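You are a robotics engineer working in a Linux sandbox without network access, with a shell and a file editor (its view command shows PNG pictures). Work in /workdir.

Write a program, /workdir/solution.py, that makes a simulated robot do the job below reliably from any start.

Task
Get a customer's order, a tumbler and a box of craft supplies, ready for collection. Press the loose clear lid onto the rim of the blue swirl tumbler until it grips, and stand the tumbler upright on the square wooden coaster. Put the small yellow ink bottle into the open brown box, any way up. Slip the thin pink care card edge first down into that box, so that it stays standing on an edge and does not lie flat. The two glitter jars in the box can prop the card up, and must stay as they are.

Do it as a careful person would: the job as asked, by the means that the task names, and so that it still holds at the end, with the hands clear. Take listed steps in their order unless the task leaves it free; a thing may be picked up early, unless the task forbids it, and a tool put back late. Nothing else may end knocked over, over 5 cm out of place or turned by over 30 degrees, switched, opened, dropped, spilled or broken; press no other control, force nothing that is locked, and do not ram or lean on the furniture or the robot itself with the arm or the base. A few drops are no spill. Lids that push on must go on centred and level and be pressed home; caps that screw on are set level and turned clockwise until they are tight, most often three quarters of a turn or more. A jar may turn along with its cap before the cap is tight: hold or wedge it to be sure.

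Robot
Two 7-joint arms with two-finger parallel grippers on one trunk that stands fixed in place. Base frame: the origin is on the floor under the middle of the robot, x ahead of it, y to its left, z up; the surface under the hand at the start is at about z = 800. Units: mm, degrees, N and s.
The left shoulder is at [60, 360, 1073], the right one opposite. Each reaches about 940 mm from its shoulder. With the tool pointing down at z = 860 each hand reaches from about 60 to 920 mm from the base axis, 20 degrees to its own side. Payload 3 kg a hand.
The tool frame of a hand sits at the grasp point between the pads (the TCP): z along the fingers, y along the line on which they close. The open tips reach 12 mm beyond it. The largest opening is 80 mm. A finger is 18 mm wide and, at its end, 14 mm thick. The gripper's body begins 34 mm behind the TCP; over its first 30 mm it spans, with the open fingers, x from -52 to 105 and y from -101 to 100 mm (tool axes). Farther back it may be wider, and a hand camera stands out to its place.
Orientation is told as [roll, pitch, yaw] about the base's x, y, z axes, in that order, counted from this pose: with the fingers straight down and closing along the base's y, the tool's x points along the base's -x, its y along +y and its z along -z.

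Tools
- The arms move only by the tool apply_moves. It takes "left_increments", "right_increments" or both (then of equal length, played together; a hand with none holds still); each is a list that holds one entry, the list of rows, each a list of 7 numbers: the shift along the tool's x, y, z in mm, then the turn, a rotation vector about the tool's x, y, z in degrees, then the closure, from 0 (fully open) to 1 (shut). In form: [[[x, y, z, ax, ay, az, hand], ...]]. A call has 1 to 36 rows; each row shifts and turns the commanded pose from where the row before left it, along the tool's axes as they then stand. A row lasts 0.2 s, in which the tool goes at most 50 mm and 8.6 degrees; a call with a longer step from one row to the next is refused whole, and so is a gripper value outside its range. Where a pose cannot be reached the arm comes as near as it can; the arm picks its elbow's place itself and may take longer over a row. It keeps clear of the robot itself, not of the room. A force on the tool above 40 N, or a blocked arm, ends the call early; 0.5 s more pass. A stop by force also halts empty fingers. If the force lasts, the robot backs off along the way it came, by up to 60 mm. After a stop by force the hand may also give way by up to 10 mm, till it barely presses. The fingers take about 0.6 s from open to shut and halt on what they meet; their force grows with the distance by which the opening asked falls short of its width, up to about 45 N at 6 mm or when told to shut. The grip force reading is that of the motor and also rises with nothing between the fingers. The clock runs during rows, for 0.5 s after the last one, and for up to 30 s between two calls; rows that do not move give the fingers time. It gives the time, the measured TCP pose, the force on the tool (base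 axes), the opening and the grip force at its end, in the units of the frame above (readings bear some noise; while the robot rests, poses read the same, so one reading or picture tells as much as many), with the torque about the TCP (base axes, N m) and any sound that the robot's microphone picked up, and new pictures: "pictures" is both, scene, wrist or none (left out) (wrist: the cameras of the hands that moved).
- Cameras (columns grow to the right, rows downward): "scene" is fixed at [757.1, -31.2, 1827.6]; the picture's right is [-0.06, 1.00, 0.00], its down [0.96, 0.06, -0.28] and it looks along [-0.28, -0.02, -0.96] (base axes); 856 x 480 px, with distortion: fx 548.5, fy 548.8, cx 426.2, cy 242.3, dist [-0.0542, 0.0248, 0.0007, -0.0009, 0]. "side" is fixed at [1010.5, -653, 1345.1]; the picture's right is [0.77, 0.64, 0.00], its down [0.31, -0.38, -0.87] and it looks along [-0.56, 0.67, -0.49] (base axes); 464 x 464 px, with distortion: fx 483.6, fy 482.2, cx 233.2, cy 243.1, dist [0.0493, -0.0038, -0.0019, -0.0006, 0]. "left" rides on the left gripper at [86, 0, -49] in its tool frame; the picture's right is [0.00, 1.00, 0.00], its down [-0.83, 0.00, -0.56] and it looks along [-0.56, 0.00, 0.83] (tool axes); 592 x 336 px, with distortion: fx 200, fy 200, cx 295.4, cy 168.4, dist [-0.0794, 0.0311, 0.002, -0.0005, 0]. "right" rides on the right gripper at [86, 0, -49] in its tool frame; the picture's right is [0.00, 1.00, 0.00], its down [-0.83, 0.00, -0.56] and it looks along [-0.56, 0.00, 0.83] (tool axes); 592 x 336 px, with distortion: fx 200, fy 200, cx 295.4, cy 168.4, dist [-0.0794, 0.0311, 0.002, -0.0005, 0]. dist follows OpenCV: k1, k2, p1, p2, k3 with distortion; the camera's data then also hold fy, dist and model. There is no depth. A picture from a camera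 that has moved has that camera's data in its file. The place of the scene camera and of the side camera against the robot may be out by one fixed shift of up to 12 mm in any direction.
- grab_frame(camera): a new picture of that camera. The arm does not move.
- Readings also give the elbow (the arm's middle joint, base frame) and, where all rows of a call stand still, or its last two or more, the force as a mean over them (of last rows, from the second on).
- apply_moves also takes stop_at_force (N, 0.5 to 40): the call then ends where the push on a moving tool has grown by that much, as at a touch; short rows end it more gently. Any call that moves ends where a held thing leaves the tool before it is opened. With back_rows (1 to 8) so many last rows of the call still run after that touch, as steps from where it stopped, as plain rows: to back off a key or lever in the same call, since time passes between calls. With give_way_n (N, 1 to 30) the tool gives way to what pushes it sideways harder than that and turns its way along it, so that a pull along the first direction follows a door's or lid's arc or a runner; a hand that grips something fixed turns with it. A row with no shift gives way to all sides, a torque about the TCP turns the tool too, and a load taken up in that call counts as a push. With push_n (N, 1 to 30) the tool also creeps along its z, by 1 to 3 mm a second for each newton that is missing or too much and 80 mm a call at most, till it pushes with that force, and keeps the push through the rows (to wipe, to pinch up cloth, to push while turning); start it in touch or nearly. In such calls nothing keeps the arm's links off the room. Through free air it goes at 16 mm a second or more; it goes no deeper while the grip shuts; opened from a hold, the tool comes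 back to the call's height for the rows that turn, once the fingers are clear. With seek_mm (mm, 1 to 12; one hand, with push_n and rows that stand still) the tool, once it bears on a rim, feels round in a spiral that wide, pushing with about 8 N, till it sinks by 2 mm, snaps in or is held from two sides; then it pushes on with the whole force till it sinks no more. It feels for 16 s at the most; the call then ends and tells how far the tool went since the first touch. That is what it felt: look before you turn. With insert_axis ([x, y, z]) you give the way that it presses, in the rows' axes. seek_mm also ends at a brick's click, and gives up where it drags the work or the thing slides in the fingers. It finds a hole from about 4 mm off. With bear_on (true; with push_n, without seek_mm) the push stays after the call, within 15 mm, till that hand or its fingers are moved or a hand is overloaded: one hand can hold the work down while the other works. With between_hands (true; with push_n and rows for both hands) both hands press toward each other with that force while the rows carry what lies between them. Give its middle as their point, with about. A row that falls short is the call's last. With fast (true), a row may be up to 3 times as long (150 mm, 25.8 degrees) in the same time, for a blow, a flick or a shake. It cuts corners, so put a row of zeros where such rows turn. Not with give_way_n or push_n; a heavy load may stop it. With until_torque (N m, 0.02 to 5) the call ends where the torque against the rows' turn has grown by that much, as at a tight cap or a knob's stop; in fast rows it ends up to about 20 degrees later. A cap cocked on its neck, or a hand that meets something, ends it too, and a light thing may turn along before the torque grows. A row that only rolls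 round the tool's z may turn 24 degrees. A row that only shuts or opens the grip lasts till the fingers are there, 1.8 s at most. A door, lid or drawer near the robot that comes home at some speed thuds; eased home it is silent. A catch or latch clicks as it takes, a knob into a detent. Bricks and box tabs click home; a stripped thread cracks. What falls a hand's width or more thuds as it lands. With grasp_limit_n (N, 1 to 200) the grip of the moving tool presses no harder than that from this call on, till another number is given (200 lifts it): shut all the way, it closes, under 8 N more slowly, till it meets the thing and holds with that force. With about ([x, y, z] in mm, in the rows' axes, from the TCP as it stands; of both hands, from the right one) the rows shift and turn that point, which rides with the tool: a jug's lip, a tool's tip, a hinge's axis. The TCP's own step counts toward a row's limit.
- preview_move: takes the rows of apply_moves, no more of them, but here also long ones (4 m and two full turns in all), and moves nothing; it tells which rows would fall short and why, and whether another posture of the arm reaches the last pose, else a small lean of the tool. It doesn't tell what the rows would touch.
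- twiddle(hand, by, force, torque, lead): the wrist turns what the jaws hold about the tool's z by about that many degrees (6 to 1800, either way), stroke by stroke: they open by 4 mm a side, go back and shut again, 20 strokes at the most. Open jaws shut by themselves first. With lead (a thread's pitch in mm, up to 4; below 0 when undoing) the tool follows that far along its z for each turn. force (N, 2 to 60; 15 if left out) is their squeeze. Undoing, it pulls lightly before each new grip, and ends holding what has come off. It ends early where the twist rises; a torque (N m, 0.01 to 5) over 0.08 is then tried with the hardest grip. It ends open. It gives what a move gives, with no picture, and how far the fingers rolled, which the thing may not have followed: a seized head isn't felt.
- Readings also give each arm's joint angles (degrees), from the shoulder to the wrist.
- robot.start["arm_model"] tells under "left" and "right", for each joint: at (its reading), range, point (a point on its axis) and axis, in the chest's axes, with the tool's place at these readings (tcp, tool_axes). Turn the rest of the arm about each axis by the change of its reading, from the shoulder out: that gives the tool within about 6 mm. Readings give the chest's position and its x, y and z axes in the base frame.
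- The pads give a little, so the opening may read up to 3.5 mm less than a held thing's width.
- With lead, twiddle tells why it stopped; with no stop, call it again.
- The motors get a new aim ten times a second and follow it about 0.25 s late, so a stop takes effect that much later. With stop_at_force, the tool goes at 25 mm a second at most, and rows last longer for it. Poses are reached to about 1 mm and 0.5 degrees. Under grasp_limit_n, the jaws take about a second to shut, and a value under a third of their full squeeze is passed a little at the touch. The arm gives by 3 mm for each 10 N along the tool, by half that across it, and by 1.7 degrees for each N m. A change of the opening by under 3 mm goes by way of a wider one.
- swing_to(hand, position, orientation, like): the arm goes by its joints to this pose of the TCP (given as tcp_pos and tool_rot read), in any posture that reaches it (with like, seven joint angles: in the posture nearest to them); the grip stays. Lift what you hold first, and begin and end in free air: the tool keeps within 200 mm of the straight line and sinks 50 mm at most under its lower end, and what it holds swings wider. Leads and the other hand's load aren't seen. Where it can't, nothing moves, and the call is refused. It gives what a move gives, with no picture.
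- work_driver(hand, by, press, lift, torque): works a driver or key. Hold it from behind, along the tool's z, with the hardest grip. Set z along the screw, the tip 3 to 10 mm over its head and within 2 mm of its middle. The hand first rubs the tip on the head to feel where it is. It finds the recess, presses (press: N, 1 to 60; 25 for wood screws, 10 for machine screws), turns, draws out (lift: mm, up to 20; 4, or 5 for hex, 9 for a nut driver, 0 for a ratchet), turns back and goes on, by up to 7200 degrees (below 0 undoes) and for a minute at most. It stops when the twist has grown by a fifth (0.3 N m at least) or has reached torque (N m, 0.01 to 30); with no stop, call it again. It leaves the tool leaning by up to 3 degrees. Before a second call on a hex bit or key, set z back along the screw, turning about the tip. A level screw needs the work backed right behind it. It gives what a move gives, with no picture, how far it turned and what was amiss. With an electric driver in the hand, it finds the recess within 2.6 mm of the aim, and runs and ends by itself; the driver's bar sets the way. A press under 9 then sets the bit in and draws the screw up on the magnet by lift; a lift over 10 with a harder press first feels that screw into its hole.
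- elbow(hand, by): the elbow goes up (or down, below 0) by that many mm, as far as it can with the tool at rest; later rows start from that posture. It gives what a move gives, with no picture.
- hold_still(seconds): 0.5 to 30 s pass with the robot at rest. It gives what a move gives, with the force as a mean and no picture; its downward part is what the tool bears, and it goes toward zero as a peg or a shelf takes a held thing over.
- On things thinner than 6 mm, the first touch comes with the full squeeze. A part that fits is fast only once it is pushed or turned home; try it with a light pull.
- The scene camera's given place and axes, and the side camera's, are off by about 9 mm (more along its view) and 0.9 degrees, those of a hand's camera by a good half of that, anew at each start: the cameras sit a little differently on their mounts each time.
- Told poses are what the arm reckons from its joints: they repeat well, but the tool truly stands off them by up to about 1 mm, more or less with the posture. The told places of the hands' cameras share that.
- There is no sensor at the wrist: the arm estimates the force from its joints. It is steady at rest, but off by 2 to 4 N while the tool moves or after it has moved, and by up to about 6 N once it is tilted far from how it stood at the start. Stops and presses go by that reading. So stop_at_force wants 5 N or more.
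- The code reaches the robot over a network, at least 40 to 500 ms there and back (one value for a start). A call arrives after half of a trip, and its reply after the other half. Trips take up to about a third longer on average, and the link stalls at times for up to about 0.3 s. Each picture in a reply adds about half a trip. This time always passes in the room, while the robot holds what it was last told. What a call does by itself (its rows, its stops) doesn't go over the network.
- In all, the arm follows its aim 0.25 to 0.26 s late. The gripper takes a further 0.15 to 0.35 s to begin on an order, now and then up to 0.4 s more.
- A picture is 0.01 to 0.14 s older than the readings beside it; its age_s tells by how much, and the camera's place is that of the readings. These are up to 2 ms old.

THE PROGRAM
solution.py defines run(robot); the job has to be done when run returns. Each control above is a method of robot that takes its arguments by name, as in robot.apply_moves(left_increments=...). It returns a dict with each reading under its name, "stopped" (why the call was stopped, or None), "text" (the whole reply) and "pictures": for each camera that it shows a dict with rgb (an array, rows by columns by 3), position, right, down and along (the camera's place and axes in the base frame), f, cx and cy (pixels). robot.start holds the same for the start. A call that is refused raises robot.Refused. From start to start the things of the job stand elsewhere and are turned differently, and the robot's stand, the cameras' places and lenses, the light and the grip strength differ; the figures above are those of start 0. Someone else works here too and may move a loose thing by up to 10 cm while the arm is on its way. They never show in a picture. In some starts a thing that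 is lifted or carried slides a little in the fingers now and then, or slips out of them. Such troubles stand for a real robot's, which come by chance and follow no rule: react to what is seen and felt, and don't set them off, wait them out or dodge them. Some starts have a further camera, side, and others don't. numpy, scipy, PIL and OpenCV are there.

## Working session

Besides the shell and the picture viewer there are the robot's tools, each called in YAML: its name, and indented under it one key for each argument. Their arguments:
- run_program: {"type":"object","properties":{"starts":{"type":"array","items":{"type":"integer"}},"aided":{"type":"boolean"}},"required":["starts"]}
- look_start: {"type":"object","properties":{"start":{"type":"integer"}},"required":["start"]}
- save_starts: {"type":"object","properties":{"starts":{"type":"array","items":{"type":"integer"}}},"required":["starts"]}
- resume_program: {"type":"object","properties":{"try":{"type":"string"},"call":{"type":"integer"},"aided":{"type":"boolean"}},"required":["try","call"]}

Start 0 reads:
time_s: 0.0
left_tcp_pos: [621.0, 155.0, 1156.8]
left_tool_rot: [0.0, 0.0, 0.0]
left_force: [0.0, 0.0, 0.0]
left_ft_torque: [0.0, 0.0, 0.0]
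left_width: 80.0
left_grip_force: 0.1
left_joint angles: [15.4, 6.3, 4.9, 97.8, -0.6, 75.8, 20.5]
left_elbow: [171.0, 322.1, 1378.0]
right_tcp_pos: [515.1, -336.9, 1233.9]
right_tool_rot: [0.0, 0.0, 0.0]
right_force: [0.0, 0.0, 0.0]
right_ft_torque: [0.0, 0.0, 0.0]
right_width: 80.0
right_grip_force: 0.1
right_joint angles: [1.9, -18.6, 0.9, 114.6, 0.3, 84.0, 2.7]
right_elbow: [37.0, -359.0, 1399.0]
chest position: [-0.1, -0.1, 1073.1]
chest axes: [[1.0, -0.0002, 0.0], [0.0002, 1.0, 0.0], [0.0, 0.0, 1.0]]
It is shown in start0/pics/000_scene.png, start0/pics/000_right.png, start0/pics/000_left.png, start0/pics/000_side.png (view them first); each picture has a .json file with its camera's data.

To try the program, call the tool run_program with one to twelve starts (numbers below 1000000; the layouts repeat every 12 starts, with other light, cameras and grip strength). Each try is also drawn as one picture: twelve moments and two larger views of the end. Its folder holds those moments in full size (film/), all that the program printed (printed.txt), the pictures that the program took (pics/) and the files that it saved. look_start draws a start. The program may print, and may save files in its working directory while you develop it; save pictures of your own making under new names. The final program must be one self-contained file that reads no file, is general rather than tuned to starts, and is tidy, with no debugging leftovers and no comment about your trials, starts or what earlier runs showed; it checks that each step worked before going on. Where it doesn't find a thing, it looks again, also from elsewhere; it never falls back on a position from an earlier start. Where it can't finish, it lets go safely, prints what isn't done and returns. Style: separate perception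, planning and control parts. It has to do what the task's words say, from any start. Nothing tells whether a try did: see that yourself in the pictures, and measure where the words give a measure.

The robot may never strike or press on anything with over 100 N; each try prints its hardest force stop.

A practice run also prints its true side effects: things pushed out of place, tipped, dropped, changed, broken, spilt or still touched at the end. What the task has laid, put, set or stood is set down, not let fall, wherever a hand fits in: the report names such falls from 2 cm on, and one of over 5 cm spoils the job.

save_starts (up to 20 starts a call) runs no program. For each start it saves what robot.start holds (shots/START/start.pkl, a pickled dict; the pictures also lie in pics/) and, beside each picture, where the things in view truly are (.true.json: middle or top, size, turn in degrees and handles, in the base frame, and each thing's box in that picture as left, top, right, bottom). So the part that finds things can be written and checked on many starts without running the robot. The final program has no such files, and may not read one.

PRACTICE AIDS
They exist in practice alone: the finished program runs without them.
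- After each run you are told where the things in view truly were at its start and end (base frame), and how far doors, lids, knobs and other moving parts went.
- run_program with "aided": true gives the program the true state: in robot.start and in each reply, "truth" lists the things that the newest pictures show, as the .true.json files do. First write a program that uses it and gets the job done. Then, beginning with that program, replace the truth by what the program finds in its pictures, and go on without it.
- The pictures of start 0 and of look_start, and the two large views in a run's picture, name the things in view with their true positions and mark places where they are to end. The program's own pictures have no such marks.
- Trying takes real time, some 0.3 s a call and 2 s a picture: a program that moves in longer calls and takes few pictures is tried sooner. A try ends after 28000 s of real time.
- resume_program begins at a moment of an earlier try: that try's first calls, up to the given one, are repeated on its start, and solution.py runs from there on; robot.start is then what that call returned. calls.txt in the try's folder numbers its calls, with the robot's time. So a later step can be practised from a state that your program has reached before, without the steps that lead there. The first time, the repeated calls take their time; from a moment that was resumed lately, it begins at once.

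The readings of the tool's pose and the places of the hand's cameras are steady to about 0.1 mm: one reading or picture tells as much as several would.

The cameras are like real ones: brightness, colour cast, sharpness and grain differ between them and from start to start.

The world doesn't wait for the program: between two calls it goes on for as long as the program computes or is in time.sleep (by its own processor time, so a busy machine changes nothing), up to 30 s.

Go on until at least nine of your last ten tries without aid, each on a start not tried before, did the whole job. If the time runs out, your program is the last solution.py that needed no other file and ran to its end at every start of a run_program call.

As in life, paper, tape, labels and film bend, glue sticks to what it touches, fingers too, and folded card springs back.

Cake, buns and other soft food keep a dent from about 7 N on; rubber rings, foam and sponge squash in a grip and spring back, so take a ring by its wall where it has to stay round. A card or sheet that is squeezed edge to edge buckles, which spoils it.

```bash
cd /workdir; ls -laR . | head -50; cat start0/pics/*.json; nproc; free -g; python3 -V; python3 -c "import cv2, scipy, numpy; print(cv2.__version__, scipy.__version__, numpy.__version__)"
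```

```text
.:
total 16
drwxr-xr-x  4 agent agent 4096 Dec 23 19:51 .
drwxr-xr-x 22 root  root  4096 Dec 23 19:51 ..
drwxr-xr-x  2 agent agent 4096 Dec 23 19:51 pics
drwxr-xr-x  3 agent agent 4096 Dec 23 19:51 start0

./pics:
total 8
drwxr-xr-x 2 agent agent 4096 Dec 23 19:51 .
drwxr-xr-x 4 agent agent 4096 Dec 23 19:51 ..

./start0:
total 12
drwxr-xr-x 3 agent agent 4096 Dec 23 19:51 .
drwxr-xr-x 4 agent agent 4096 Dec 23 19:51 ..
drwxr-xr-x 2 agent agent 4096 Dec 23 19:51 pics

./start0/pics:
total 1364
drwxr-xr-x 2 agent agent   4096 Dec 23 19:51 .
drwxr-xr-x 3 agent agent   4096 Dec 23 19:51 ..
-rw-r--r-- 1 agent agent    273 Jan  1  1970 000_left.json
-rw-r--r-- 1 agent agent 252319 Jan  1  1970 000_left.png
-rw-r--r-- 1 agent agent    274 Jan  1  1970 000_right.json
-rw-r--r-- 1 agent agent 317742 Jan  1  1970 000_right.png
-rw-r--r-- 1 agent agent    275 Jan  1  1970 000_scene.json
-rw-r--r-- 1 agent agent 541384 Jan  1  1970 000_scene.png
-rw-r--r-- 1 agent agent    276 Jan  1  1970 000_side.json
-rw-r--r-- 1 agent agent 250053 Jan  1  1970 000_side.png
{"position": [534.8, 154.3, 1205.8], "right": [0.0012, 1.0, -0.0009], "down": [0.8283, -0.0005, 0.5603], "along": [0.5603, -0.0014, -0.8283], "f": 200.0, "cx": 295.4, "cy": 168.4, "fy": 200.0, "dist": [-0.0794, 0.0311, 0.002, -0.0005, 0], "model": "radial", "age_s": 0.024}{"position": [429.6, -336.2, 1282.3], "right": [0.0013, 1.0, -0.0008], "down": [0.8281, -0.0005, 0.5604], "along": [0.5604, -0.0014, -0.8282], "f": 200.0, "cx": 295.4, "cy": 168.4, "fy": 200.0, "dist": [-0.0794, 0.0311, 0.002, -0.0005, 0], "model": "radial", "age_s": 0.019}{"position": [757.1, -31.2, 1827.6], "right": [-0.0577, 0.9983, 0.0], "down": [0.9586, 0.0554, -0.2792], "along": [-0.2787, -0.0161, -0.9602], "f": 548.5, "cx": 426.2, "cy": 242.3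, "fy": 548.8, "dist": [-0.0542, 0.0248, 0.0007, -0.0009, 0], "model": "radial", "age_s": 0.027}{"position": [1010.5, -653.0, 1345.1], "right": [0.7709, 0.6369, 0.0], "down": [0.3108, -0.3762, -0.8728], "along": [-0.5559, 0.6729, -0.488], "f": 483.6, "cx": 233.2, "cy": 243.1, "fy": 482.2, "dist": [0.0493, -0.0038, -0.0019, -0.0006, 0], "model": "radial", "age_s": 0.037}2
               total        used        free      shared  buff/cache   available
Mem:               3           0           3           0           0           3
Swap:              0           0           0
Python 3.13.15
4.12.0 1.16.1 2.3.5
```

View /workdir/start0/pics/000_scene.png

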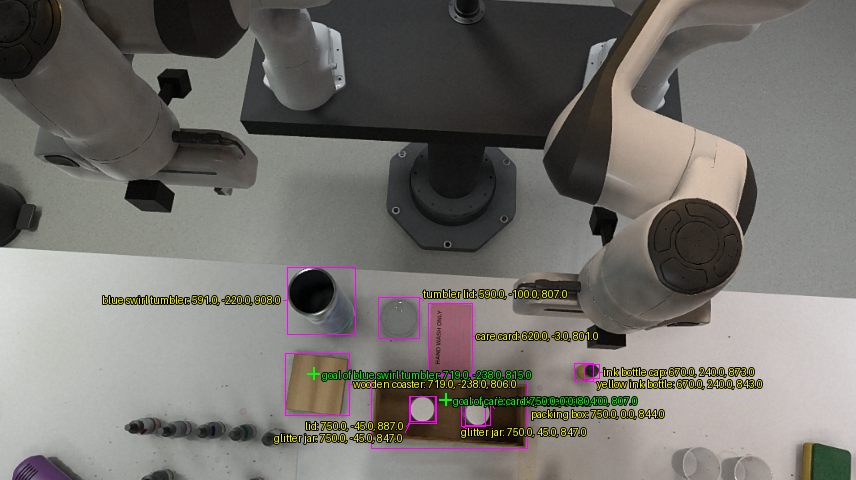

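View /workdir/start0/pics/000_right.png

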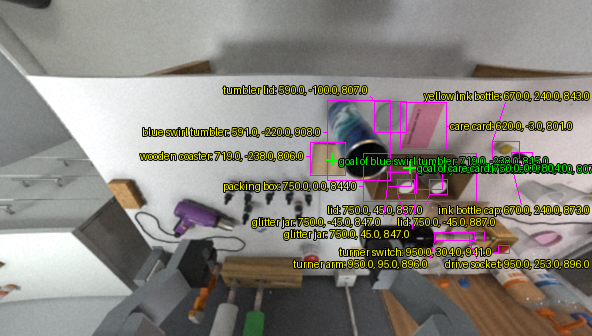

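View /workdir/start0/pics/000_left.png

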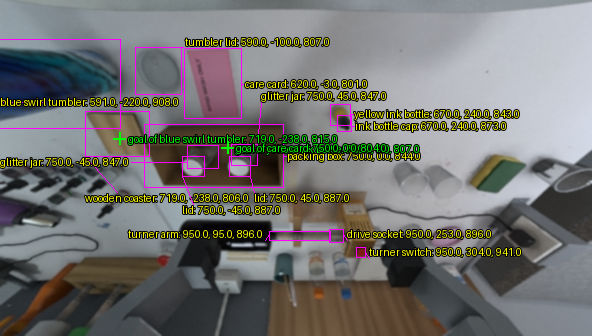

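View /workdir/start0/pics/000_side.png

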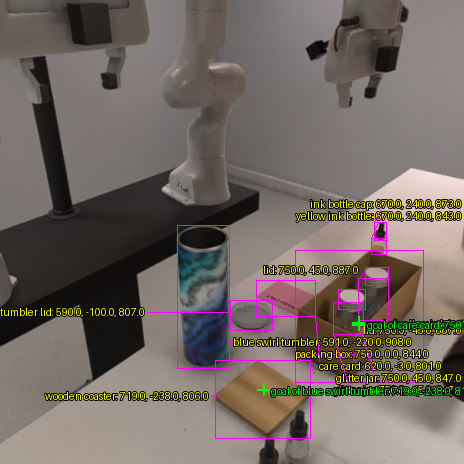

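save_starts:
  starts: [0,1,2,3,4,5,6,7,8,9,10,11,12,13,14,15,16,17,18,19]

```text
shots/0: start.pkl, pics/000_scene.true.json, pics/000_right.true.json, pics/000_left.true.json, pics/000_side.true.json
shots/1: start.pkl, pics/000_scene.true.json, pics/000_right.true.json, pics/000_left.true.json, pics/000_side.true.json
shots/2: start.pkl, pics/000_scene.true.json, pics/000_right.true.json, pics/000_left.true.json, pics/000_side.true.json
shots/3: start.pkl, pics/000_scene.true.json, pics/000_right.true.json, pics/000_left.true.json, pics/000_side.true.json
shots/4: start.pkl, pics/000_scene.true.json, pics/000_right.true.json, pics/000_left.true.json, pics/000_side.true.json
shots/5: start.pkl, pics/000_scene.true.json, pics/000_right.true.json, pics/000_left.true.json, pics/000_side.true.json
shots/6: start.pkl, pics/000_scene.true.json, pics/000_right.true.json, pics/000_left.true.json, pics/000_side.true.json
shots/7: start.pkl, pics/000_scene.true.json, pics/000_right.true.json, pics/000_left.true.json, pics/000_side.true.json
shots/8: start.pkl, pics/000_scene.true.json, pics/000_right.true.json, pics/000_left.true.json, pics/000_side.true.json
shots/9: start.pkl, pics/000_scene.true.json, pics/000_right.true.json, pics/000_left.true.json, pics/000_side.true.json
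shots/10: start.pkl, pics/000_scene.true.json, pics/000_right.true.json, pics/000_left.true.json, pics/000_side.true.json
shots/11: start.pkl, pics/000_scene.true.json, pics/000_right.true.json, pics/000_left.true.json, pics/000_side.true.json
shots/12: start.pkl, pics/000_scene.true.json, pics/000_right.true.json, pics/000_left.true.json, pics/000_side.true.json
shots/13: start.pkl, pics/000_scene.true.json, pics/000_right.true.json, pics/000_left.true.json, pics/000_side.true.json
shots/14: start.pkl, pics/000_scene.true.json, pics/000_right.true.json, pics/000_left.true.json, pics/000_side.true.json
shots/15: start.pkl, pics/000_scene.true.json, pics/000_right.true.json, pics/000_left.true.json, pics/000_side.true.json
shots/16: start.pkl, pics/000_scene.true.json, pics/000_right.true.json, pics/000_left.true.json, pics/000_side.true.json
shots/17: start.pkl, pics/000_scene.true.json, pics/000_right.true.json, pics/000_left.true.json, pics/000_side.true.json
shots/18: start.pkl, pics/000_scene.true.json, pics/000_right.true.json, pics/000_left.true.json, pics/000_side.true.json
shots/19: start.pkl, pics/000_scene.true.json, pics/000_right.true.json, pics/000_left.true.json, pics/000_side.true.json
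```

```bash
cd /workdir; ls -R shots/0 shots/1; cat shots/0/pics/000_scene.true.json; echo; cat shots/0/pics/000_left.true.json; echo; python3 -c "
import pickle
d=pickle.load(open('shots/0/start.pkl','rb'))
for k,v in d.items():
    if k=='pictures':
        for c,p in v.items():
            print(c,{a:(b.shape if a=='rgb' else b) for a,b in p.items()})
    else: print(k,repr(v))
"
```

```text
shots/0:
pics
start.pkl

shots/0/pics:
000_left.json
000_left.png
000_left.true.json
000_right.json
000_right.png
000_right.true.json
000_scene.json
000_scene.png
000_scene.true.json
000_side.json
000_side.png
000_side.true.json

shots/1:
pics
start.pkl

shots/1/pics:
000_left.json
000_left.png
000_left.true.json
000_right.json
000_right.png
000_right.true.json
000_scene.json
000_scene.png
000_scene.true.json
000_side.json
000_side.png
000_side.true.json
{"time_s": 0.0, "things": [{"name": "blue swirl tumbler", "centre": [591.0, -220.0, 908.0], "size": [74.0, 74.0, 217.0], "yaw": 148.0, "tilt": 0, "foot_top_z": [800.0, 1017.0], "box": [287, 267, 355, 334]}, {"name": "wooden coaster", "centre": [719.0, -238.0, 806.0], "size": [100.0, 100.0, 12.0], "yaw": -3.0, "tilt": 0, "foot_top_z": [800.0, 812.0], "box": [285, 353, 349, 415]}, {"name": "yellow ink bottle", "centre": [670.0, 240.0, 843.0], "size": [29.0, 29.0, 86.0], "yaw": 0.0, "tilt": 0, "foot_top_z": [800.0, 886.0], "box": [574, 363, 593, 381]}, {"name": "packing box", "centre": [750.0, 0.0, 844.0], "size": [250.0, 100.0, 88.0], "yaw": -90.0, "tilt": 0, "foot_top_z": [800.0, 888.0], "box": [371, 375, 527, 448]}, {"name": "care card", "centre": [620.0, -3.0, 801.0], "size": [127.0, 76.0, 2.0], "yaw": -179.0, "tilt": 0, "foot_top_z": [800.0, 802.0], "box": [428, 303, 472, 374]}, {"name": "gift carton", "top": [750.0, 0.0, 804.0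], "size": [244.0, 94.0], "yaw": -90.0}, {"name": "ink bottle cap", "centre": [670.0, 240.0, 873.0], "size": [22.0, 21.0, 34.0], "yaw": 0.0, "tilt": 0, "foot_top_z": [856.0, 890.0], "box": [584, 364, 599, 378]}, {"name": "lid", "centre": [750.0, 45.0, 887.0], "size": [38.0, 38.0, 13.0], "yaw": -90.0, "tilt": 0, "foot_top_z": [880.0, 893.0], "box": [465, 401, 490, 425]}, {"name": "lid", "centre": [750.0, -45.0, 887.0], "size": [38.0, 38.0, 13.0], "yaw": -90.0, "tilt": 0, "foot_top_z": [880.0, 893.0], "box": [410, 396, 435, 421]}, {"name": "glitter jar", "centre": [750.0, 45.0, 847.0], "size": [44.0, 44.0, 86.0], "yaw": -90.0, "tilt": 0, "foot_top_z": [804.0, 890.0], "box": [461, 399, 485, 426]}, {"name": "glitter jar", "centre": [750.0, -45.0, 847.0], "size": [44.0, 44.0, 86.0], "yaw": -90.0, "tilt": 0, "foot_top_z": [804.0, 890.0], "box": [409, 396, 436, 423]}, {"name": "turner switch", "centre": [950.0, 304.0, 941.0], "handles": [[958.0, 304.0, 946.0]], "moves": "turns", "axis": [0.0, 1.0, 0.0], "pivot": [950.0, 304.0, 938.0], "now": -12.0, "shut_open": [-12.0, 12.0]}, {"name": "tumbler lid", "centre": [590.0, -100.0, 807.0], "size": [75.0, 73.0, 15.0], "yaw": -90.0, "tilt": 0, "foot_top_z": [800.0, 815.0], "box": [378, 297, 419, 338]}, {"name": "drive socket", "centre": [950.0, 253.0, 896.0], "moves": "turns", "axis": [0.0, -1.0, 0.0], "pivot": [950.0, 255.0, 896.0], "now": 0.0, "shut_open": [0.0, 360.0]}, {"name": "turner arm", "centre": [950.0, 95.0, 896.0], "size": [65.0, 65.0, 334.0], "yaw": 90.0, "tilt": 90, "foot_top_z": [863.0, 929.0]}]}
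{"time_s": 0.0, "things": [{"name": "blue swirl tumbler", "centre": [591.0, -220.0, 908.0], "size": [74.0, 74.0, 217.0], "yaw": 148.0, "tilt": 0, "foot_top_z": [800.0, 1017.0], "box": [-33, 39, 120, 128]}, {"name": "wooden coaster", "centre": [719.0, -238.0, 806.0], "size": [100.0, 100.0, 12.0], "yaw": -3.0, "tilt": 0, "foot_top_z": [800.0, 812.0], "box": [85, 111, 149, 156]}, {"name": "yellow ink bottle", "centre": [670.0, 240.0, 843.0], "size": [29.0, 29.0, 86.0], "yaw": 0.0, "tilt": 0, "foot_top_z": [800.0, 886.0], "box": [330, 104, 350, 125]}, {"name": "packing box", "centre": [750.0, 0.0, 844.0], "size": [250.0, 100.0, 88.0], "yaw": -90.0, "tilt": 0, "foot_top_z": [800.0, 888.0], "box": [144, 124, 283, 187]}, {"name": "care card", "centre": [620.0, -3.0, 801.0], "size": [127.0, 76.0, 2.0], "yaw": -179.0, "tilt": 0, "foot_top_z": [800.0, 802.0], "box": [184, 48, 241, 118]}, {"name": "gift carton", "top": [750.0, 0.0, 804.0], "size": [244.0, 94.0], "yaw": -90.0}, {"name": "ink bottle cap", "centre": [670.0, 240.0, 873.0], "size": [22.0, 21.0, 34.0], "yaw": 0.0, "tilt": 0, "foot_top_z": [856.0, 890.0], "box": [337, 115, 351, 131]}, {"name": "lid", "centre": [750.0, 45.0, 887.0], "size": [38.0, 38.0, 13.0], "yaw": -90.0, "tilt": 0, "foot_top_z": [880.0, 893.0], "box": [229, 156, 250, 176]}, {"name": "lid", "centre": [750.0, -45.0, 887.0], "size": [38.0, 38.0, 13.0], "yaw": -90.0, "tilt": 0, "foot_top_z": [880.0, 893.0], "box": [182, 156, 204, 176]}, {"name": "glitter jar", "centre": [750.0, 45.0, 847.0], "size": [44.0, 44.0, 86.0], "yaw": -90.0, "tilt": 0, "foot_top_z": [804.0, 890.0], "box": [231, 144, 257, 165]}, {"name": "glitter jar", "centre": [750.0, -45.0, 847.0], "size": [44.0, 44.0, 86.0], "yaw": -90.0, "tilt": 0, "foot_top_z": [804.0, 890.0], "box": [187, 145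, 218, 168]}, {"name": "turner switch", "centre": [950.0, 304.0, 941.0], "handles": [[958.0, 304.0, 946.0]], "moves": "turns", "axis": [0.0, 1.0, 0.0], "pivot": [950.0, 304.0, 938.0], "now": -12.0, "shut_open": [-12.0, 12.0], "box": [356, 247, 365, 257]}, {"name": "tumbler lid", "centre": [590.0, -100.0, 807.0], "size": [75.0, 73.0, 15.0], "yaw": -90.0, "tilt": 0, "foot_top_z": [800.0, 815.0], "box": [135, 47, 181, 94]}, {"name": "drive socket", "centre": [950.0, 253.0, 896.0], "moves": "turns", "axis": [0.0, -1.0, 0.0], "pivot": [950.0, 255.0, 896.0], "now": 0.0, "shut_open": [0.0, 360.0], "box": [329, 229, 343, 242]}, {"name": "turner arm", "centre": [950.0, 95.0, 896.0], "size": [65.0, 65.0, 334.0], "yaw": 90.0, "tilt": 90, "foot_top_z": [863.0, 929.0], "box": [269, 231, 330, 240]}]}
stopped None
text 'time_s: 0.0\nleft_tcp_pos: [621.0, 155.0, 1156.8]\nleft_tool_rot: [0.0, 0.0, 0.0]\nleft_force: [0.0, 0.0, 0.0]\nleft_ft_torque: [0.0, 0.0, 0.0]\nleft_width: 80.0\nleft_grip_force: 0.1\nleft_joint angles: [15.4, 6.3, 4.9, 97.8, -0.6, 75.8, 20.5]\nleft_elbow: [171.0, 322.1, 1378.0]\nright_tcp_pos: [515.1, -336.9, 1233.9]\nright_tool_rot: [0.0, 0.0, 0.0]\nright_force: [0.0, 0.0, 0.0]\nright_ft_torque: [0.0, 0.0, 0.0]\nright_width: 80.0\nright_grip_force: 0.1\nright_joint angles: [1.9, -18.6, 0.9, 114.6, 0.3, 84.0, 2.7]\nright_elbow: [37.0, -359.0, 1399.0]\nchest position: [-0.1, -0.1, 1073.1]\nchest axes: [[1.0, -0.0002, 0.0], [0.0002, 1.0, 0.0], [0.0, 0.0, 1.0]]'
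time_s 0.0
left_tcp_pos [621.0, 155.0, 1156.8]
left_tool_rot [0.0, 0.0, 0.0]
left_force [0.0, 0.0, 0.0]
left_ft_torque [0.0, 0.0, 0.0]
left_width 80.0
left_grip_force 0.1
left_joint angles [15.4, 6.3, 4.9, 97.8, -0.6, 75.8, 20.5]
left_elbow [171.0, 322.1, 1378.0]
right_tcp_pos [515.1, -336.9, 1233.9]
right_tool_rot [0.0, 0.0, 0.0]
right_force [0.0, 0.0, 0.0]
right_ft_torque [0.0, 0.0, 0.0]
right_width 80.0
right_grip_force 0.1
right_joint angles [1.9, -18.6, 0.9, 114.6, 0.3, 84.0, 2.7]
right_elbow [37.0, -359.0, 1399.0]
chest position [-0.1, -0.1, 1073.1]
chest axes [[1.0, -0.0002, 0.0], [0.0002, 1.0, 0.0], [0.0, 0.0, 1.0]]
scene {'position': array([ 757.1,  -31.2, 1827.6]), 'right': array([-0.0577,  0.9983,  0.    ]), 'down': array([ 0.9586,  0.0554, -0.2792]), 'along': array([-0.2787, -0.0161, -0.9602]), 'f': 548.5, 'cx': 426.2, 'cy': 242.3, 'fy': 548.8, 'dist': array([-0.0542,  0.0248,  0.0007, -0.0009,  0.    ]), 'model': 'radial', 'age_s': 0.027, 'rgb': (480, 856, 3)}
right {'position': array([ 429.6, -336.2, 1282.3]), 'right': array([ 1.3e-03,  1.0e+00, -8.0e-04]), 'down': array([ 8.281e-01, -5.000e-04,  5.604e-01]), 'along': array([ 0.5604, -0.0014, -0.8282]), 'f': 200.0, 'cx': 295.4, 'cy': 168.4, 'fy': 200.0, 'dist': array([-0.0794,  0.0311,  0.002 , -0.0005,  0.    ]), 'model': 'radial', 'age_s': 0.019, 'rgb': (336, 592, 3)}
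left {'position': array([ 534.8,  154.3, 1205.8]), 'right': array([ 1.2e-03,  1.0e+00, -9.0e-04]), 'down': array([ 8.283e-01, -5.000e-04,  5.603e-01]), 'along': array([ 0.5603, -0.0014, -0.8283]), 'f': 200.0, 'cx': 295.4, 'cy': 168.4, 'fy': 200.0, 'dist': array([-0.0794,  0.0311,  0.002 , -0.0005,  0.    ]), 'model': 'radial', 'age_s': 0.024, 'rgb': (336, 592, 3)}
side {'position': array([1010.5, -653. , 1345.1]), 'right': array([0.7709, 0.6369, 0.    ]), 'down': array([ 0.3108, -0.3762, -0.8728]), 'along': array([-0.5559,  0.6729, -0.488 ]), 'f': 483.6, 'cx': 233.2, 'cy': 243.1, 'fy': 482.2, 'dist': array([ 0.0493, -0.0038, -0.0019, -0.0006,  0.    ]), 'model': 'radial', 'age_s': 0.037, 'rgb': (464, 464, 3)}
arm_model {'left': {'at': [15.43, 6.35, 4.93, 97.83, -0.56, 75.84, 20.45], 'range': [[-164.0, 164.0], [-99.0, 99.0], [-164.0, 164.0], [6.0, 174.0], [-164.0, 164.0], [-33.0, 179.0], [-209.0, 119.0]], 'point': [[60.0, 360.0, 0.0], [60.0, 360.0, 0.0], [93.7, 350.7, 314.1], [170.5, 322.1, 305.0], [538.6, 185.7, 291.0], [538.6, 185.7, 291.0], [621.0, 154.9, 184.0]], 'axis': [[0.0, 0.0, -1.0], [0.266, 0.964, 0.0], [-0.1066, 0.0294, -0.9939], [0.3473, 0.9377, -0.0095], [-0.9084, 0.339, 0.2446], [0.3496, 0.9369, 0.0], [0.0, 0.0, 1.0]], 'slides': [False, False, False, False, False, False, False], 'tcp': [621.0, 154.9, 84.0], 'tool_axes': [[-1.0, 0.0002, 0.0], [0.0002, 1.0, 0.0], [0.0, 0.0, -1.0]]}, 'right': {'at': [1.85, -18.61, 0.9, 114.6, 0.31, 84.0, 2.69], 'range': [[-164.0, 164.0], [-99.0, 99.0], [-164.0, 164.0], [6.0, 174.0], [-164.0, 164.0], [-33.0, 179.0], [-209.0, 119.0]], 'point': [[60.0, -360.0, 0.0], [60.0, -360.0, 0.0], [-40.8, -363.3, 299.5], [37.3, -359.4, 325.8], [427.4, -340.8, 367.8], [427.4, -340.8, 367.8], [515.3, -336.7, 260.8]], 'axis': [[0.0, 0.0, 1.0],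 [-0.0323, 0.9995, 0.0], [-0.319, -0.0103, 0.9477], [-0.0471, 0.9989, -0.005], [0.9935, 0.0463, -0.1043], [-0.0465, 0.9989, 0.0004], [0.0001, 0.0004, -1.0]], 'slides': [False, False, False, False, False, False, False], 'tcp': [515.3, -336.7, 160.8], 'tool_axes': [[-1.0, 0.0004, -0.0001], [0.0004, 1.0, 0.0004], [0.0001, 0.0004, -1.0]]}}
```

```bash
cd /workdir; mkdir -p dev; cat > dev/list.py <<'E'
import pickle, json, glob, sys
import numpy as np
for s in range(20):
    d=pickle.load(open(f'shots/{s}/start.pkl','rb'))
    th={}
    for f in glob.glob(f'shots/{s}/pics/*.true.json'):
        for t in json.load(open(f))['things']:
            th[(t['name'],tuple(t.get('centre',t.get('top'))))]=t
    print('---',s, d['left_tcp_pos'],d['left_tool_rot'],d['right_tcp_pos'],d['right_tool_rot'],list(d['pictures']), d['pictures']['scene']['position'], d['chest position'], d['pictures']['scene']['rgb'].shape,d['pictures']['left']['rgb'].shape, d['pictures']['left']['f'])
    for k in sorted(th):
        t=th[k]
        if t['name'] in('turner switch','drive socket','lid','ink bottle cap'): continue
        print('   ',t['name'],t.get('centre',t.get('top')),t.get('size'),t.get('yaw'),t.get('tilt'))
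E
python3 dev/list.py
python3 - <<'E'
import cv2, numpy as np, pickle
for g in range(2):
    ims=[]
    for s in range(g*6,g*6+6):
        d=pickle.load(open(f'shots/{s}/start.pkl','rb'))
        im=cv2.resize(d['pictures']['scene']['rgb'][:,:,::-1],(856,480)).copy()
        cv2.putText(im,str(s),(10,30),0,1,(0,0,255),2)
        ims.append(im)
    cv2.imwrite(f'dev/scenes{g}.png',np.vstack([np.hstack(ims[i:i+2]) for i in (0,2,4)]))
E
```

```text
--- 0 [621.0, 155.0, 1156.8] [0.0, 0.0, 0.0] [515.1, -336.9, 1233.9] [0.0, 0.0, 0.0] ['scene', 'right', 'left', 'side'] [ 757.1  -31.2 1827.6] [-0.1, -0.1, 1073.1] (480, 856, 3) (336, 592, 3) 200.0
    blue swirl tumbler [591.0, -220.0, 908.0] [74.0, 74.0, 217.0] 148.0 0
    care card [620.0, -3.0, 801.0] [127.0, 76.0, 2.0] -179.0 0
    gift carton [750.0, 0.0, 804.0] [244.0, 94.0] -90.0 None
    glitter jar [750.0, -45.0, 847.0] [44.0, 44.0, 86.0] -90.0 0
    glitter jar [750.0, 45.0, 847.0] [44.0, 44.0, 86.0] -90.0 0
    packing box [750.0, 0.0, 844.0] [250.0, 100.0, 88.0] -90.0 0
    tumbler lid [590.0, -100.0, 807.0] [75.0, 73.0, 15.0] -90.0 0
    turner arm [950.0, 95.0, 896.0] [65.0, 65.0, 334.0] 90.0 90
    wooden coaster [719.0, -238.0, 806.0] [100.0, 100.0, 12.0] -3.0 0
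    yellow ink bottle [670.0, 240.0, 843.0] [29.0, 29.0, 86.0] 0.0 0
--- 1 [565.2, 275.3, 1204.9] [0.0, 0.0, 0.0] [503.8, -202.0, 1211.2] [-0.1, 0.0, 0.0] ['scene', 'right', 'left', 'side'] [ 641.4  -86.2 1999.6] [0.1, -0.1, 1073.0] (480, 856, 3) (336, 592, 3) 200.0
    blue swirl tumbler [525.0, 62.0, 908.0] [74.0, 74.0, 217.0] 29.0 0
    care card [470.0, 257.0, 801.0] [127.0, 76.0, 2.0] 134.0 0
    gift carton [650.0, 50.0, 804.0] [244.0, 94.0] -90.0 None
    glitter jar [650.0, 95.0, 847.0] [44.0, 44.0, 86.0] -90.0 0
    packing box [650.0, 50.0, 844.0] [250.0, 100.0, 88.0] -90.0 0
    tumbler lid [490.0, -50.0, 807.0] [75.0, 73.0, 15.0] -90.0 0
    wooden coaster [940.0, -269.0, 806.0] [100.0, 100.0, 12.0] -126.0 0
    yellow ink bottle [570.0, 290.0, 843.0] [29.0, 29.0, 86.0] 0.0 0
--- 2 [579.6, 129.0, 1185.6] [0.0, 0.0, -0.1] [472.1, -243.2, 1183.6] [0.0, 0.1, 0.0] ['scene', 'right', 'left', 'side'] [ 518.  -399.7 1832.6] [0.1, -0.0, 1072.8] (480, 856, 3) (336, 592, 3) 200.0
    blue swirl tumbler [493.0, -403.0, 908.0] [74.0, 74.0, 217.0] 43.0 0
    care card [490.0, 187.0, 801.0] [127.0, 76.0, 2.0] -97.0 0
    gift carton [700.0, 0.0, 804.0] [244.0, 94.0] -90.0 None
    glitter jar [700.0, -45.0, 847.0] [44.0, 44.0, 86.0] -90.0 0
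    glitter jar [700.0, 45.0, 847.0] [44.0, 44.0, 86.0] -90.0 0
    packing box [700.0, 0.0, 844.0] [250.0, 100.0, 88.0] -90.0 0
    tumbler lid [540.0, -100.0, 807.0] [75.0, 73.0, 15.0] -90.0 0
    turner arm [900.0, 95.0, 896.0] [65.0, 65.0, 334.0] 90.0 90
    wooden coaster [544.0, -240.0, 806.0] [100.0, 100.0, 12.0] -9.0 0
    yellow ink bottle [620.0, 240.0, 843.0] [29.0, 29.0, 86.0] 0.0 0
--- 3 [567.7, 146.3, 1169.3] [0.0, 0.0, 0.0] [430.0, -288.5, 1246.5] [-0.1, 0.0, -0.1] ['scene', 'right', 'left', 'side'] [ 697.1 -432.6 2227.7] [-0.2, 0.1, 1072.9] (480, 856, 3) (336, 592, 3) 200.0
    blue swirl tumbler [546.0, -286.0, 908.0] [74.0, 74.0, 217.0] 21.0 0
    care card [505.0, 120.0, 801.0] [127.0, 76.0, 2.0] 18.0 0
    gift carton [700.0, -50.0, 804.0] [244.0, 94.0] -90.0 None
    glitter jar [700.0, -95.0, 847.0] [44.0, 44.0, 86.0] -90.0 0
    glitter jar [700.0, -5.0, 847.0] [44.0, 44.0, 86.0] -90.0 0
    packing box [700.0, -50.0, 844.0] [250.0, 100.0, 88.0] -90.0 0
    wooden coaster [634.0, -449.0, 806.0] [100.0, 100.0, 12.0] -140.0 0
    yellow ink bottle [620.0, 190.0, 843.0] [29.0, 29.0, 86.0] 0.0 0
--- 4 [617.8, 235.4, 1230.0] [0.0, 0.0, 0.0] [574.8, -234.4, 1248.3] [0.0, 0.0, 0.0] ['scene', 'right', 'left', 'side'] [ 535.9   98.  1857.6] [0.1, 0.0, 1072.9] (480, 856, 3) (336, 592, 3) 200.0
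    blue swirl tumbler [539.0, -324.0, 908.0] [74.0, 74.0, 217.0] -177.0 0
    care card [560.0, 140.0, 801.0] [127.0, 76.0, 2.0] -66.0 0
    gift carton [700.0, 50.0, 804.0] [244.0, 94.0] -90.0 None
    glitter jar [700.0, 95.0, 847.0] [44.0, 44.0, 86.0] -90.0 0
    packing box [700.0, 50.0, 844.0] [250.0, 100.0, 88.0] -90.0 0
    wooden coaster [654.0, -236.0, 806.0] [100.0, 100.0, 12.0] -85.0 0
    yellow ink bottle [620.0, 290.0, 843.0] [29.0, 29.0, 86.0] 0.0 0
--- 5 [518.5, 234.1, 1239.5] [0.0, 0.0, -0.1] [620.9, -276.6, 1223.3] [0.0, 0.0, 0.0] ['scene', 'right', 'left', 'side'] [ 446.    25.  1864.9] [0.2, -0.0, 1073.1] (480, 856, 3) (336, 592, 3) 200.0
    blue ink bottle [761.0, -358.0, 843.0] [29.0, 29.0, 86.0] -70.0 0
    blue swirl tumbler [620.0, -150.0, 908.0] [74.0, 74.0, 217.0] -90.0 0
    care card [519.0, 203.0, 801.0] [127.0, 76.0, 2.0] 141.0 0
    gift carton [700.0, 50.0, 804.0] [244.0, 94.0] -90.0 None
    packing box [700.0, 50.0, 844.0] [250.0, 100.0, 88.0] -90.0 0
    teal ink bottle [761.0, -301.0, 843.0] [29.0, 29.0, 86.0] -71.0 0
    white ink bottle [765.0, -246.0, 843.0] [29.0, 29.0, 86.0] -86.0 0
    wooden coaster [589.0, -285.0, 806.0] [100.0, 100.0, 12.0] -28.0 0
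    yellow ink bottle [620.0, 290.0, 843.0] [29.0, 29.0, 86.0] 0.0 0
--- 6 [544.4, 127.5, 1255.1] [0.0, 0.1, 0.1] [480.5, -292.2, 1153.0] [0.0, 0.0, 0.0] ['scene', 'right', 'left', 'side'] [ 541.7 -155.1 1915. ] [0.1, -0.1, 1072.9] (480, 856, 3) (336, 592, 3) 200.0
    blue swirl tumbler [499.0, -282.0, 908.0] [74.0, 74.0, 217.0] -44.0 0
    care card [508.0, 241.0, 801.0] [127.0, 76.0, 2.0] 144.0 0
    gift carton [700.0, 0.0, 804.0] [244.0, 94.0] -90.0 None
    packing box [700.0, 0.0, 844.0] [250.0, 100.0, 88.0] -90.0 0
    teal ink bottle [761.0, -351.0, 843.0] [29.0, 29.0, 86.0] -71.0 0
    tumbler lid [540.0, -100.0, 807.0] [75.0, 73.0, 15.0] -90.0 0
    white ink bottle [765.0, -296.0, 843.0] [29.0, 29.0, 86.0] -86.0 0
    wooden coaster [650.0, -321.0, 806.0] [100.0, 100.0, 12.0] -19.0 0
    yellow ink bottle [620.0, 240.0, 843.0] [29.0, 29.0, 86.0] 0.0 0
--- 7 [640.3, 154.1, 1233.9] [0.0, 0.0, 0.0] [460.5, -265.6, 1178.4] [0.0, 0.1, -0.1] ['scene', 'right', 'left', 'side'] [ 482.  -342.2 1938.4] [-0.2, 0.1, 1073.0] (480, 856, 3) (336, 592, 3) 200.0
    blue swirl tumbler [592.0, -340.0, 908.0] [74.0, 74.0, 217.0] -3.0 0
    care card [552.0, 242.0, 801.0] [127.0, 76.0, 2.0] -30.0 0
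    gift carton [750.0, -50.0, 804.0] [244.0, 94.0] -90.0 None
    glitter jar [750.0, -5.0, 847.0] [44.0, 44.0, 86.0] -90.0 0
    packing box [750.0, -50.0, 844.0] [250.0, 100.0, 88.0] -90.0 0
    tumbler lid [590.0, -150.0, 807.0] [75.0, 73.0, 15.0] -90.0 0
    wooden coaster [714.0, -461.0, 806.0] [100.0, 100.0, 12.0] -164.0 0
    yellow ink bottle [670.0, 190.0, 843.0] [29.0, 29.0, 86.0] 0.0 0
--- 8 [609.1, 126.6, 1236.3] [0.1, 0.0, 0.1] [580.3, -284.3, 1255.2] [0.0, 0.0, 0.0] ['scene', 'right', 'left', 'side'] [ 249.  -180.8 1932.6] [-0.1, -0.2, 1073.0] (480, 856, 3) (336, 592, 3) 200.0
    blue swirl tumbler [522.0, -212.0, 908.0] [74.0, 74.0, 217.0] 38.0 0
    care card [513.0, 231.0, 801.0] [127.0, 76.0, 2.0] -47.0 0
    gift carton [700.0, 0.0, 804.0] [244.0, 94.0] -90.0 None
    glitter jar [700.0, -45.0, 847.0] [44.0, 44.0, 86.0] -90.0 0
    glitter jar [700.0, 45.0, 847.0] [44.0, 44.0, 86.0] -90.0 0
    packing box [700.0, 0.0, 844.0] [250.0, 100.0, 88.0] -90.0 0
    wooden coaster [657.0, -447.0, 806.0] [100.0, 100.0, 12.0] -123.0 0
    yellow ink bottle [620.0, 240.0, 843.0] [29.0, 29.0, 86.0] 0.0 0
--- 9 [641.3, 272.6, 1222.9] [0.0, 0.0, 0.0] [561.3, -306.8, 1160.4] [0.0, 0.0, 0.0] ['scene', 'right', 'left', 'side'] [ 800.6 -226.9 2144.7] [-0.2, 0.0, 1073.0] (480, 856, 3) (336, 592, 3) 200.0
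    blue ink bottle [711.0, -358.0, 843.0] [29.0, 29.0, 86.0] -70.0 0
    blue swirl tumbler [560.0, -326.0, 908.0] [74.0, 74.0, 217.0] 163.0 0
    care card [472.0, 180.0, 801.0] [127.0, 76.0, 2.0] -93.0 0
    gift carton [650.0, 50.0, 804.0] [244.0, 94.0] -90.0 None
    packing box [650.0, 50.0, 844.0] [250.0, 100.0, 88.0] -90.0 0
    teal ink bottle [711.0, -301.0, 843.0] [29.0, 29.0, 86.0] -71.0 0
    white ink bottle [715.0, -246.0, 843.0] [29.0, 29.0, 86.0] -86.0 0
    wooden coaster [478.0, -192.0, 806.0] [100.0, 100.0, 12.0] -122.0 0
    yellow ink bottle [570.0, 290.0, 843.0] [29.0, 29.0, 86.0] 0.0 0
--- 10 [607.8, 211.8, 1241.7] [0.0, 0.0, 0.0] [505.5, -230.9, 1237.6] [0.0, 0.0, -0.1] ['scene', 'right', 'left', 'side'] [ 670.1 -256.8 1842.3] [0.0, 0.0, 1072.9] (480, 856, 3) (336, 592, 3) 200.0
    blue swirl tumbler [540.0, -373.0, 908.0] [74.0, 74.0, 217.0] -26.0 0
    care card [552.0, 122.0, 801.0] [127.0, 76.0, 2.0] -45.0 0
    gift carton [700.0, 50.0, 804.0] [244.0, 94.0] -90.0 None
    glitter jar [700.0, 95.0, 847.0] [44.0, 44.0, 86.0] -90.0 0
    packing box [700.0, 50.0, 844.0] [250.0, 100.0, 88.0] -90.0 0
    wooden coaster [547.0, -171.0, 806.0] [100.0, 100.0, 12.0] 93.0 0
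    yellow ink bottle [620.0, 290.0, 843.0] [29.0, 29.0, 86.0] 0.0 0
--- 11 [496.6, 151.3, 1219.5] [0.0, 0.0, 0.0] [539.8, -305.9, 1180.1] [0.0, 0.0, 0.0] ['scene', 'right', 'left', 'side'] [ 666.9 -260.4 1808.5] [0.0, -0.1, 1073.0] (480, 856, 3) (336, 592, 3) 200.0
    blue ink bottle [761.0, -358.0, 843.0] [29.0, 29.0, 86.0] -70.0 0
    blue swirl tumbler [679.0, -314.0, 908.0] [74.0, 74.0, 217.0] 75.0 0
    care card [570.0, 119.0, 801.0] [127.0, 76.0, 2.0] 107.0 0
    packing box [700.0, 50.0, 844.0] [250.0, 100.0, 88.0] -90.0 0
    teal ink bottle [761.0, -301.0, 843.0] [29.0, 29.0, 86.0] -71.0 0
    white ink bottle [765.0, -246.0, 843.0] [29.0, 29.0, 86.0] -86.0 0
    wooden coaster [602.0, -178.0, 806.0] [100.0, 100.0, 12.0] -155.0 0
    yellow ink bottle [620.0, 290.0, 843.0] [29.0, 29.0, 86.0] 0.0 0
--- 12 [511.8, 180.7, 1180.0] [0.0, 0.0, 0.0] [537.0, -346.0, 1211.5] [0.0, 0.0, 0.0] ['scene', 'right', 'left', 'side'] [ 770.  -259.2 1792.1] [-0.0, 0.1, 1072.7] (480, 856, 3) (336, 592, 3) 200.0
    blue swirl tumbler [591.0, -220.0, 908.0] [74.0, 74.0, 217.0] 148.0 0
    care card [620.0, -3.0, 801.0] [127.0, 76.0, 2.0] -179.0 0
    gift carton [750.0, 0.0, 804.0] [244.0, 94.0] -90.0 None
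    glitter jar [750.0, 45.0, 847.0] [44.0, 44.0, 86.0] -90.0 0
    packing box [750.0, 0.0, 844.0] [250.0, 100.0, 88.0] -90.0 0
    wooden coaster [719.0, -238.0, 806.0] [100.0, 100.0, 12.0] -3.0 0
    yellow ink bottle [670.0, 240.0, 843.0] [29.0, 29.0, 86.0] 0.0 0
--- 13 [549.8, 261.9, 1165.1] [0.0, 0.1, 0.0] [536.6, -215.1, 1250.2] [0.0, 0.0, 0.0] ['scene', 'right', 'left', 'side'] [ 469.3 -171.9 1972.5] [-0.0, -0.0, 1072.9] (480, 856, 3) (336, 592, 3) 200.0
    blue swirl tumbler [525.0, 62.0, 908.0] [74.0, 74.0, 217.0] 29.0 0
    care card [470.0, 257.0, 801.0] [127.0, 76.0, 2.0] 134.0 0
    gift carton [650.0, 50.0, 804.0] [244.0, 94.0] -90.0 None
    glitter jar [650.0, 5.0, 847.0] [44.0, 44.0, 86.0] -90.0 0
    glitter jar [650.0, 95.0, 847.0] [44.0, 44.0, 86.0] -90.0 0
    mixing cup [715.0, 470.0, 833.0] [62.0, 60.0, 66.0] -94.0 0
    packing box [650.0, 50.0, 844.0] [250.0, 100.0, 88.0] -90.0 0
    wooden coaster [940.0, -269.0, 806.0] [100.0, 100.0, 12.0] -126.0 0
    yellow ink bottle [570.0, 290.0, 843.0] [29.0, 29.0, 86.0] 0.0 0
--- 14 [623.8, 136.8, 1229.8] [0.0, 0.0, 0.0] [489.7, -298.9, 1236.8] [0.0, 0.0, 0.0] ['scene', 'right', 'left', 'side'] [ 690.5 -342.5 2196.5] [0.0, -0.1, 1073.1] (480, 856, 3) (336, 592, 3) 200.0
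    blue swirl tumbler [493.0, -403.0, 908.0] [74.0, 74.0, 217.0] 43.0 0
    care card [490.0, 187.0, 801.0] [127.0, 76.0, 2.0] -97.0 0
    gift carton [700.0, 0.0, 804.0] [244.0, 94.0] -90.0 None
    glitter jar [700.0, -45.0, 847.0] [44.0, 44.0, 86.0] -90.0 0
    glitter jar [700.0, 45.0, 847.0] [44.0, 44.0, 86.0] -90.0 0
    packing box [700.0, 0.0, 844.0] [250.0, 100.0, 88.0] -90.0 0
    turner arm [900.0, 95.0, 896.0] [65.0, 65.0, 334.0] 90.0 90
    wooden coaster [544.0, -240.0, 806.0] [100.0, 100.0, 12.0] -9.0 0
    yellow ink bottle [620.0, 240.0, 843.0] [29.0, 29.0, 86.0] 0.0 0
--- 15 [548.0, 155.2, 1215.6] [-0.1, 0.0, 0.1] [574.0, -369.7, 1188.0] [0.0, 0.0, 0.0] ['scene', 'right', 'left', 'side'] [ 768.4 -287.4 1877. ] [-0.1, -0.2, 1073.0] (480, 856, 3) (336, 592, 3) 200.0
    blue ink bottle [761.0, -458.0, 843.0] [29.0, 29.0, 86.0] -70.0 0
    blue swirl tumbler [546.0, -286.0, 908.0] [74.0, 74.0, 217.0] 21.0 0
    care card [505.0, 120.0, 801.0] [127.0, 76.0, 2.0] 18.0 0
    gift carton [700.0, -50.0, 804.0] [244.0, 94.0] -90.0 None
    packing box [700.0, -50.0, 844.0] [250.0, 100.0, 88.0] -90.0 0
    teal ink bottle [761.0, -401.0, 843.0] [29.0, 29.0, 86.0] -71.0 0
    white ink bottle [765.0, -346.0, 843.0] [29.0, 29.0, 86.0] -86.0 0
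    wooden coaster [634.0, -449.0, 806.0] [100.0, 100.0, 12.0] -140.0 0
    yellow ink bottle [620.0, 190.0, 843.0] [29.0, 29.0, 86.0] 0.0 0
--- 16 [548.8, 128.0, 1230.7] [0.0, 0.0, 0.0] [522.6, -220.9, 1171.6] [0.0, 0.0, 0.0] ['scene', 'right', 'left', 'side'] [ 784.  -330.3 2147.8] [-0.1, 0.0, 1073.0] (480, 856, 3) (336, 592, 3) 200.0
    blue swirl tumbler [539.0, -324.0, 908.0] [74.0, 74.0, 217.0] -177.0 0
    care card [560.0, 140.0, 801.0] [127.0, 76.0, 2.0] -66.0 0
    gift carton [700.0, 50.0, 804.0] [244.0, 94.0] -90.0 None
    glitter jar [700.0, 95.0, 847.0] [44.0, 44.0, 86.0] -90.0 0
    packing box [700.0, 50.0, 844.0] [250.0, 100.0, 88.0] -90.0 0
    teal ink bottle [761.0, -301.0, 843.0] [29.0, 29.0, 86.0] -71.0 0
    tumbler lid [540.0, -50.0, 807.0] [75.0, 73.0, 15.0] -90.0 0
    white ink bottle [765.0, -246.0, 843.0] [29.0, 29.0, 86.0] -86.0 0
    wooden coaster [654.0, -236.0, 806.0] [100.0, 100.0, 12.0] -85.0 0
    yellow ink bottle [620.0, 290.0, 843.0] [29.0, 29.0, 86.0] 0.0 0
--- 17 [595.4, 230.6, 1175.8] [0.0, 0.0, -0.1] [565.4, -232.4, 1151.1] [0.0, 0.0, -0.1] ['scene', 'right', 'left', 'side'] [ 723.9   -7.3 1852.5] [0.0, 0.0, 1072.9] (480, 856, 3) (336, 592, 3) 200.0
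    blue swirl tumbler [620.0, -150.0, 908.0] [74.0, 74.0, 217.0] -90.0 0
    care card [519.0, 203.0, 801.0] [127.0, 76.0, 2.0] 141.0 0
    gift carton [700.0, 50.0, 804.0] [244.0, 94.0] -90.0 None
    glitter jar [700.0, 95.0, 847.0] [44.0, 44.0, 86.0] -90.0 0
    packing box [700.0, 50.0, 844.0] [250.0, 100.0, 88.0] -90.0 0
    teal ink bottle [761.0, -301.0, 843.0] [29.0, 29.0, 86.0] -71.0 0
    tumbler lid [540.0, -50.0, 807.0] [75.0, 73.0, 15.0] -90.0 0
    white ink bottle [765.0, -246.0, 843.0] [29.0, 29.0, 86.0] -86.0 0
    wooden coaster [589.0, -285.0, 806.0] [100.0, 100.0, 12.0] -29.0 0
    yellow ink bottle [620.0, 290.0, 843.0] [29.0, 29.0, 86.0] 0.0 0
--- 18 [464.4, 139.5, 1227.6] [0.0, 0.0, 0.0] [487.8, -263.3, 1155.7] [0.0, -0.1, 0.0] ['scene', 'right', 'left', 'side'] [ 713.8 -120.6 1893.7] [0.0, 0.2, 1073.1] (480, 856, 3) (336, 592, 3) 200.0
    blue swirl tumbler [499.0, -282.0, 908.0] [74.0, 74.0, 217.0] -44.0 0
    care card [508.0, 241.0, 801.0] [127.0, 76.0, 2.0] 144.0 0
    gift carton [700.0, 0.0, 804.0] [244.0, 94.0] -90.0 None
    glitter jar [700.0, -45.0, 847.0] [44.0, 44.0, 86.0] -90.0 0
    packing box [700.0, 0.0, 844.0] [250.0, 100.0, 88.0] -90.0 0
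    teal ink bottle [761.0, -351.0, 843.0] [29.0, 29.0, 86.0] -71.0 0
    tumbler lid [540.0, -100.0, 807.0] [75.0, 73.0, 15.0] -90.0 0
    white ink bottle [765.0, -296.0, 843.0] [29.0, 29.0, 86.0] -86.0 0
    wooden coaster [650.0, -321.0, 806.0] [100.0, 100.0, 12.0] -19.0 0
    yellow ink bottle [620.0, 240.0, 843.0] [29.0, 29.0, 86.0] 0.0 0
--- 19 [470.1, 120.2, 1251.6] [0.0, 0.0, 0.0] [465.9, -336.5, 1158.5] [0.0, 0.0, 0.0] ['scene', 'right', 'left', 'side'] [ 643.1  -60.  1968.6] [0.1, 0.0, 1073.0] (480, 856, 3) (336, 592, 3) 200.0
    blue swirl tumbler [592.0, -340.0, 908.0] [74.0, 74.0, 217.0] -3.0 0
    care card [552.0, 242.0, 801.0] [127.0, 76.0, 2.0] -30.0 0
    gift carton [750.0, -50.0, 804.0] [244.0, 94.0] -90.0 None
    packing box [750.0, -50.0, 844.0] [250.0, 100.0, 88.0] -90.0 0
    tumbler lid [590.0, -150.0, 807.0] [75.0, 73.0, 15.0] -90.0 0
    wooden coaster [714.0, -461.0, 806.0] [100.0, 100.0, 12.0] -164.0 0
    yellow ink bottle [670.0, 190.0, 843.0] [29.0, 29.0, 86.0] 0.0 0
```

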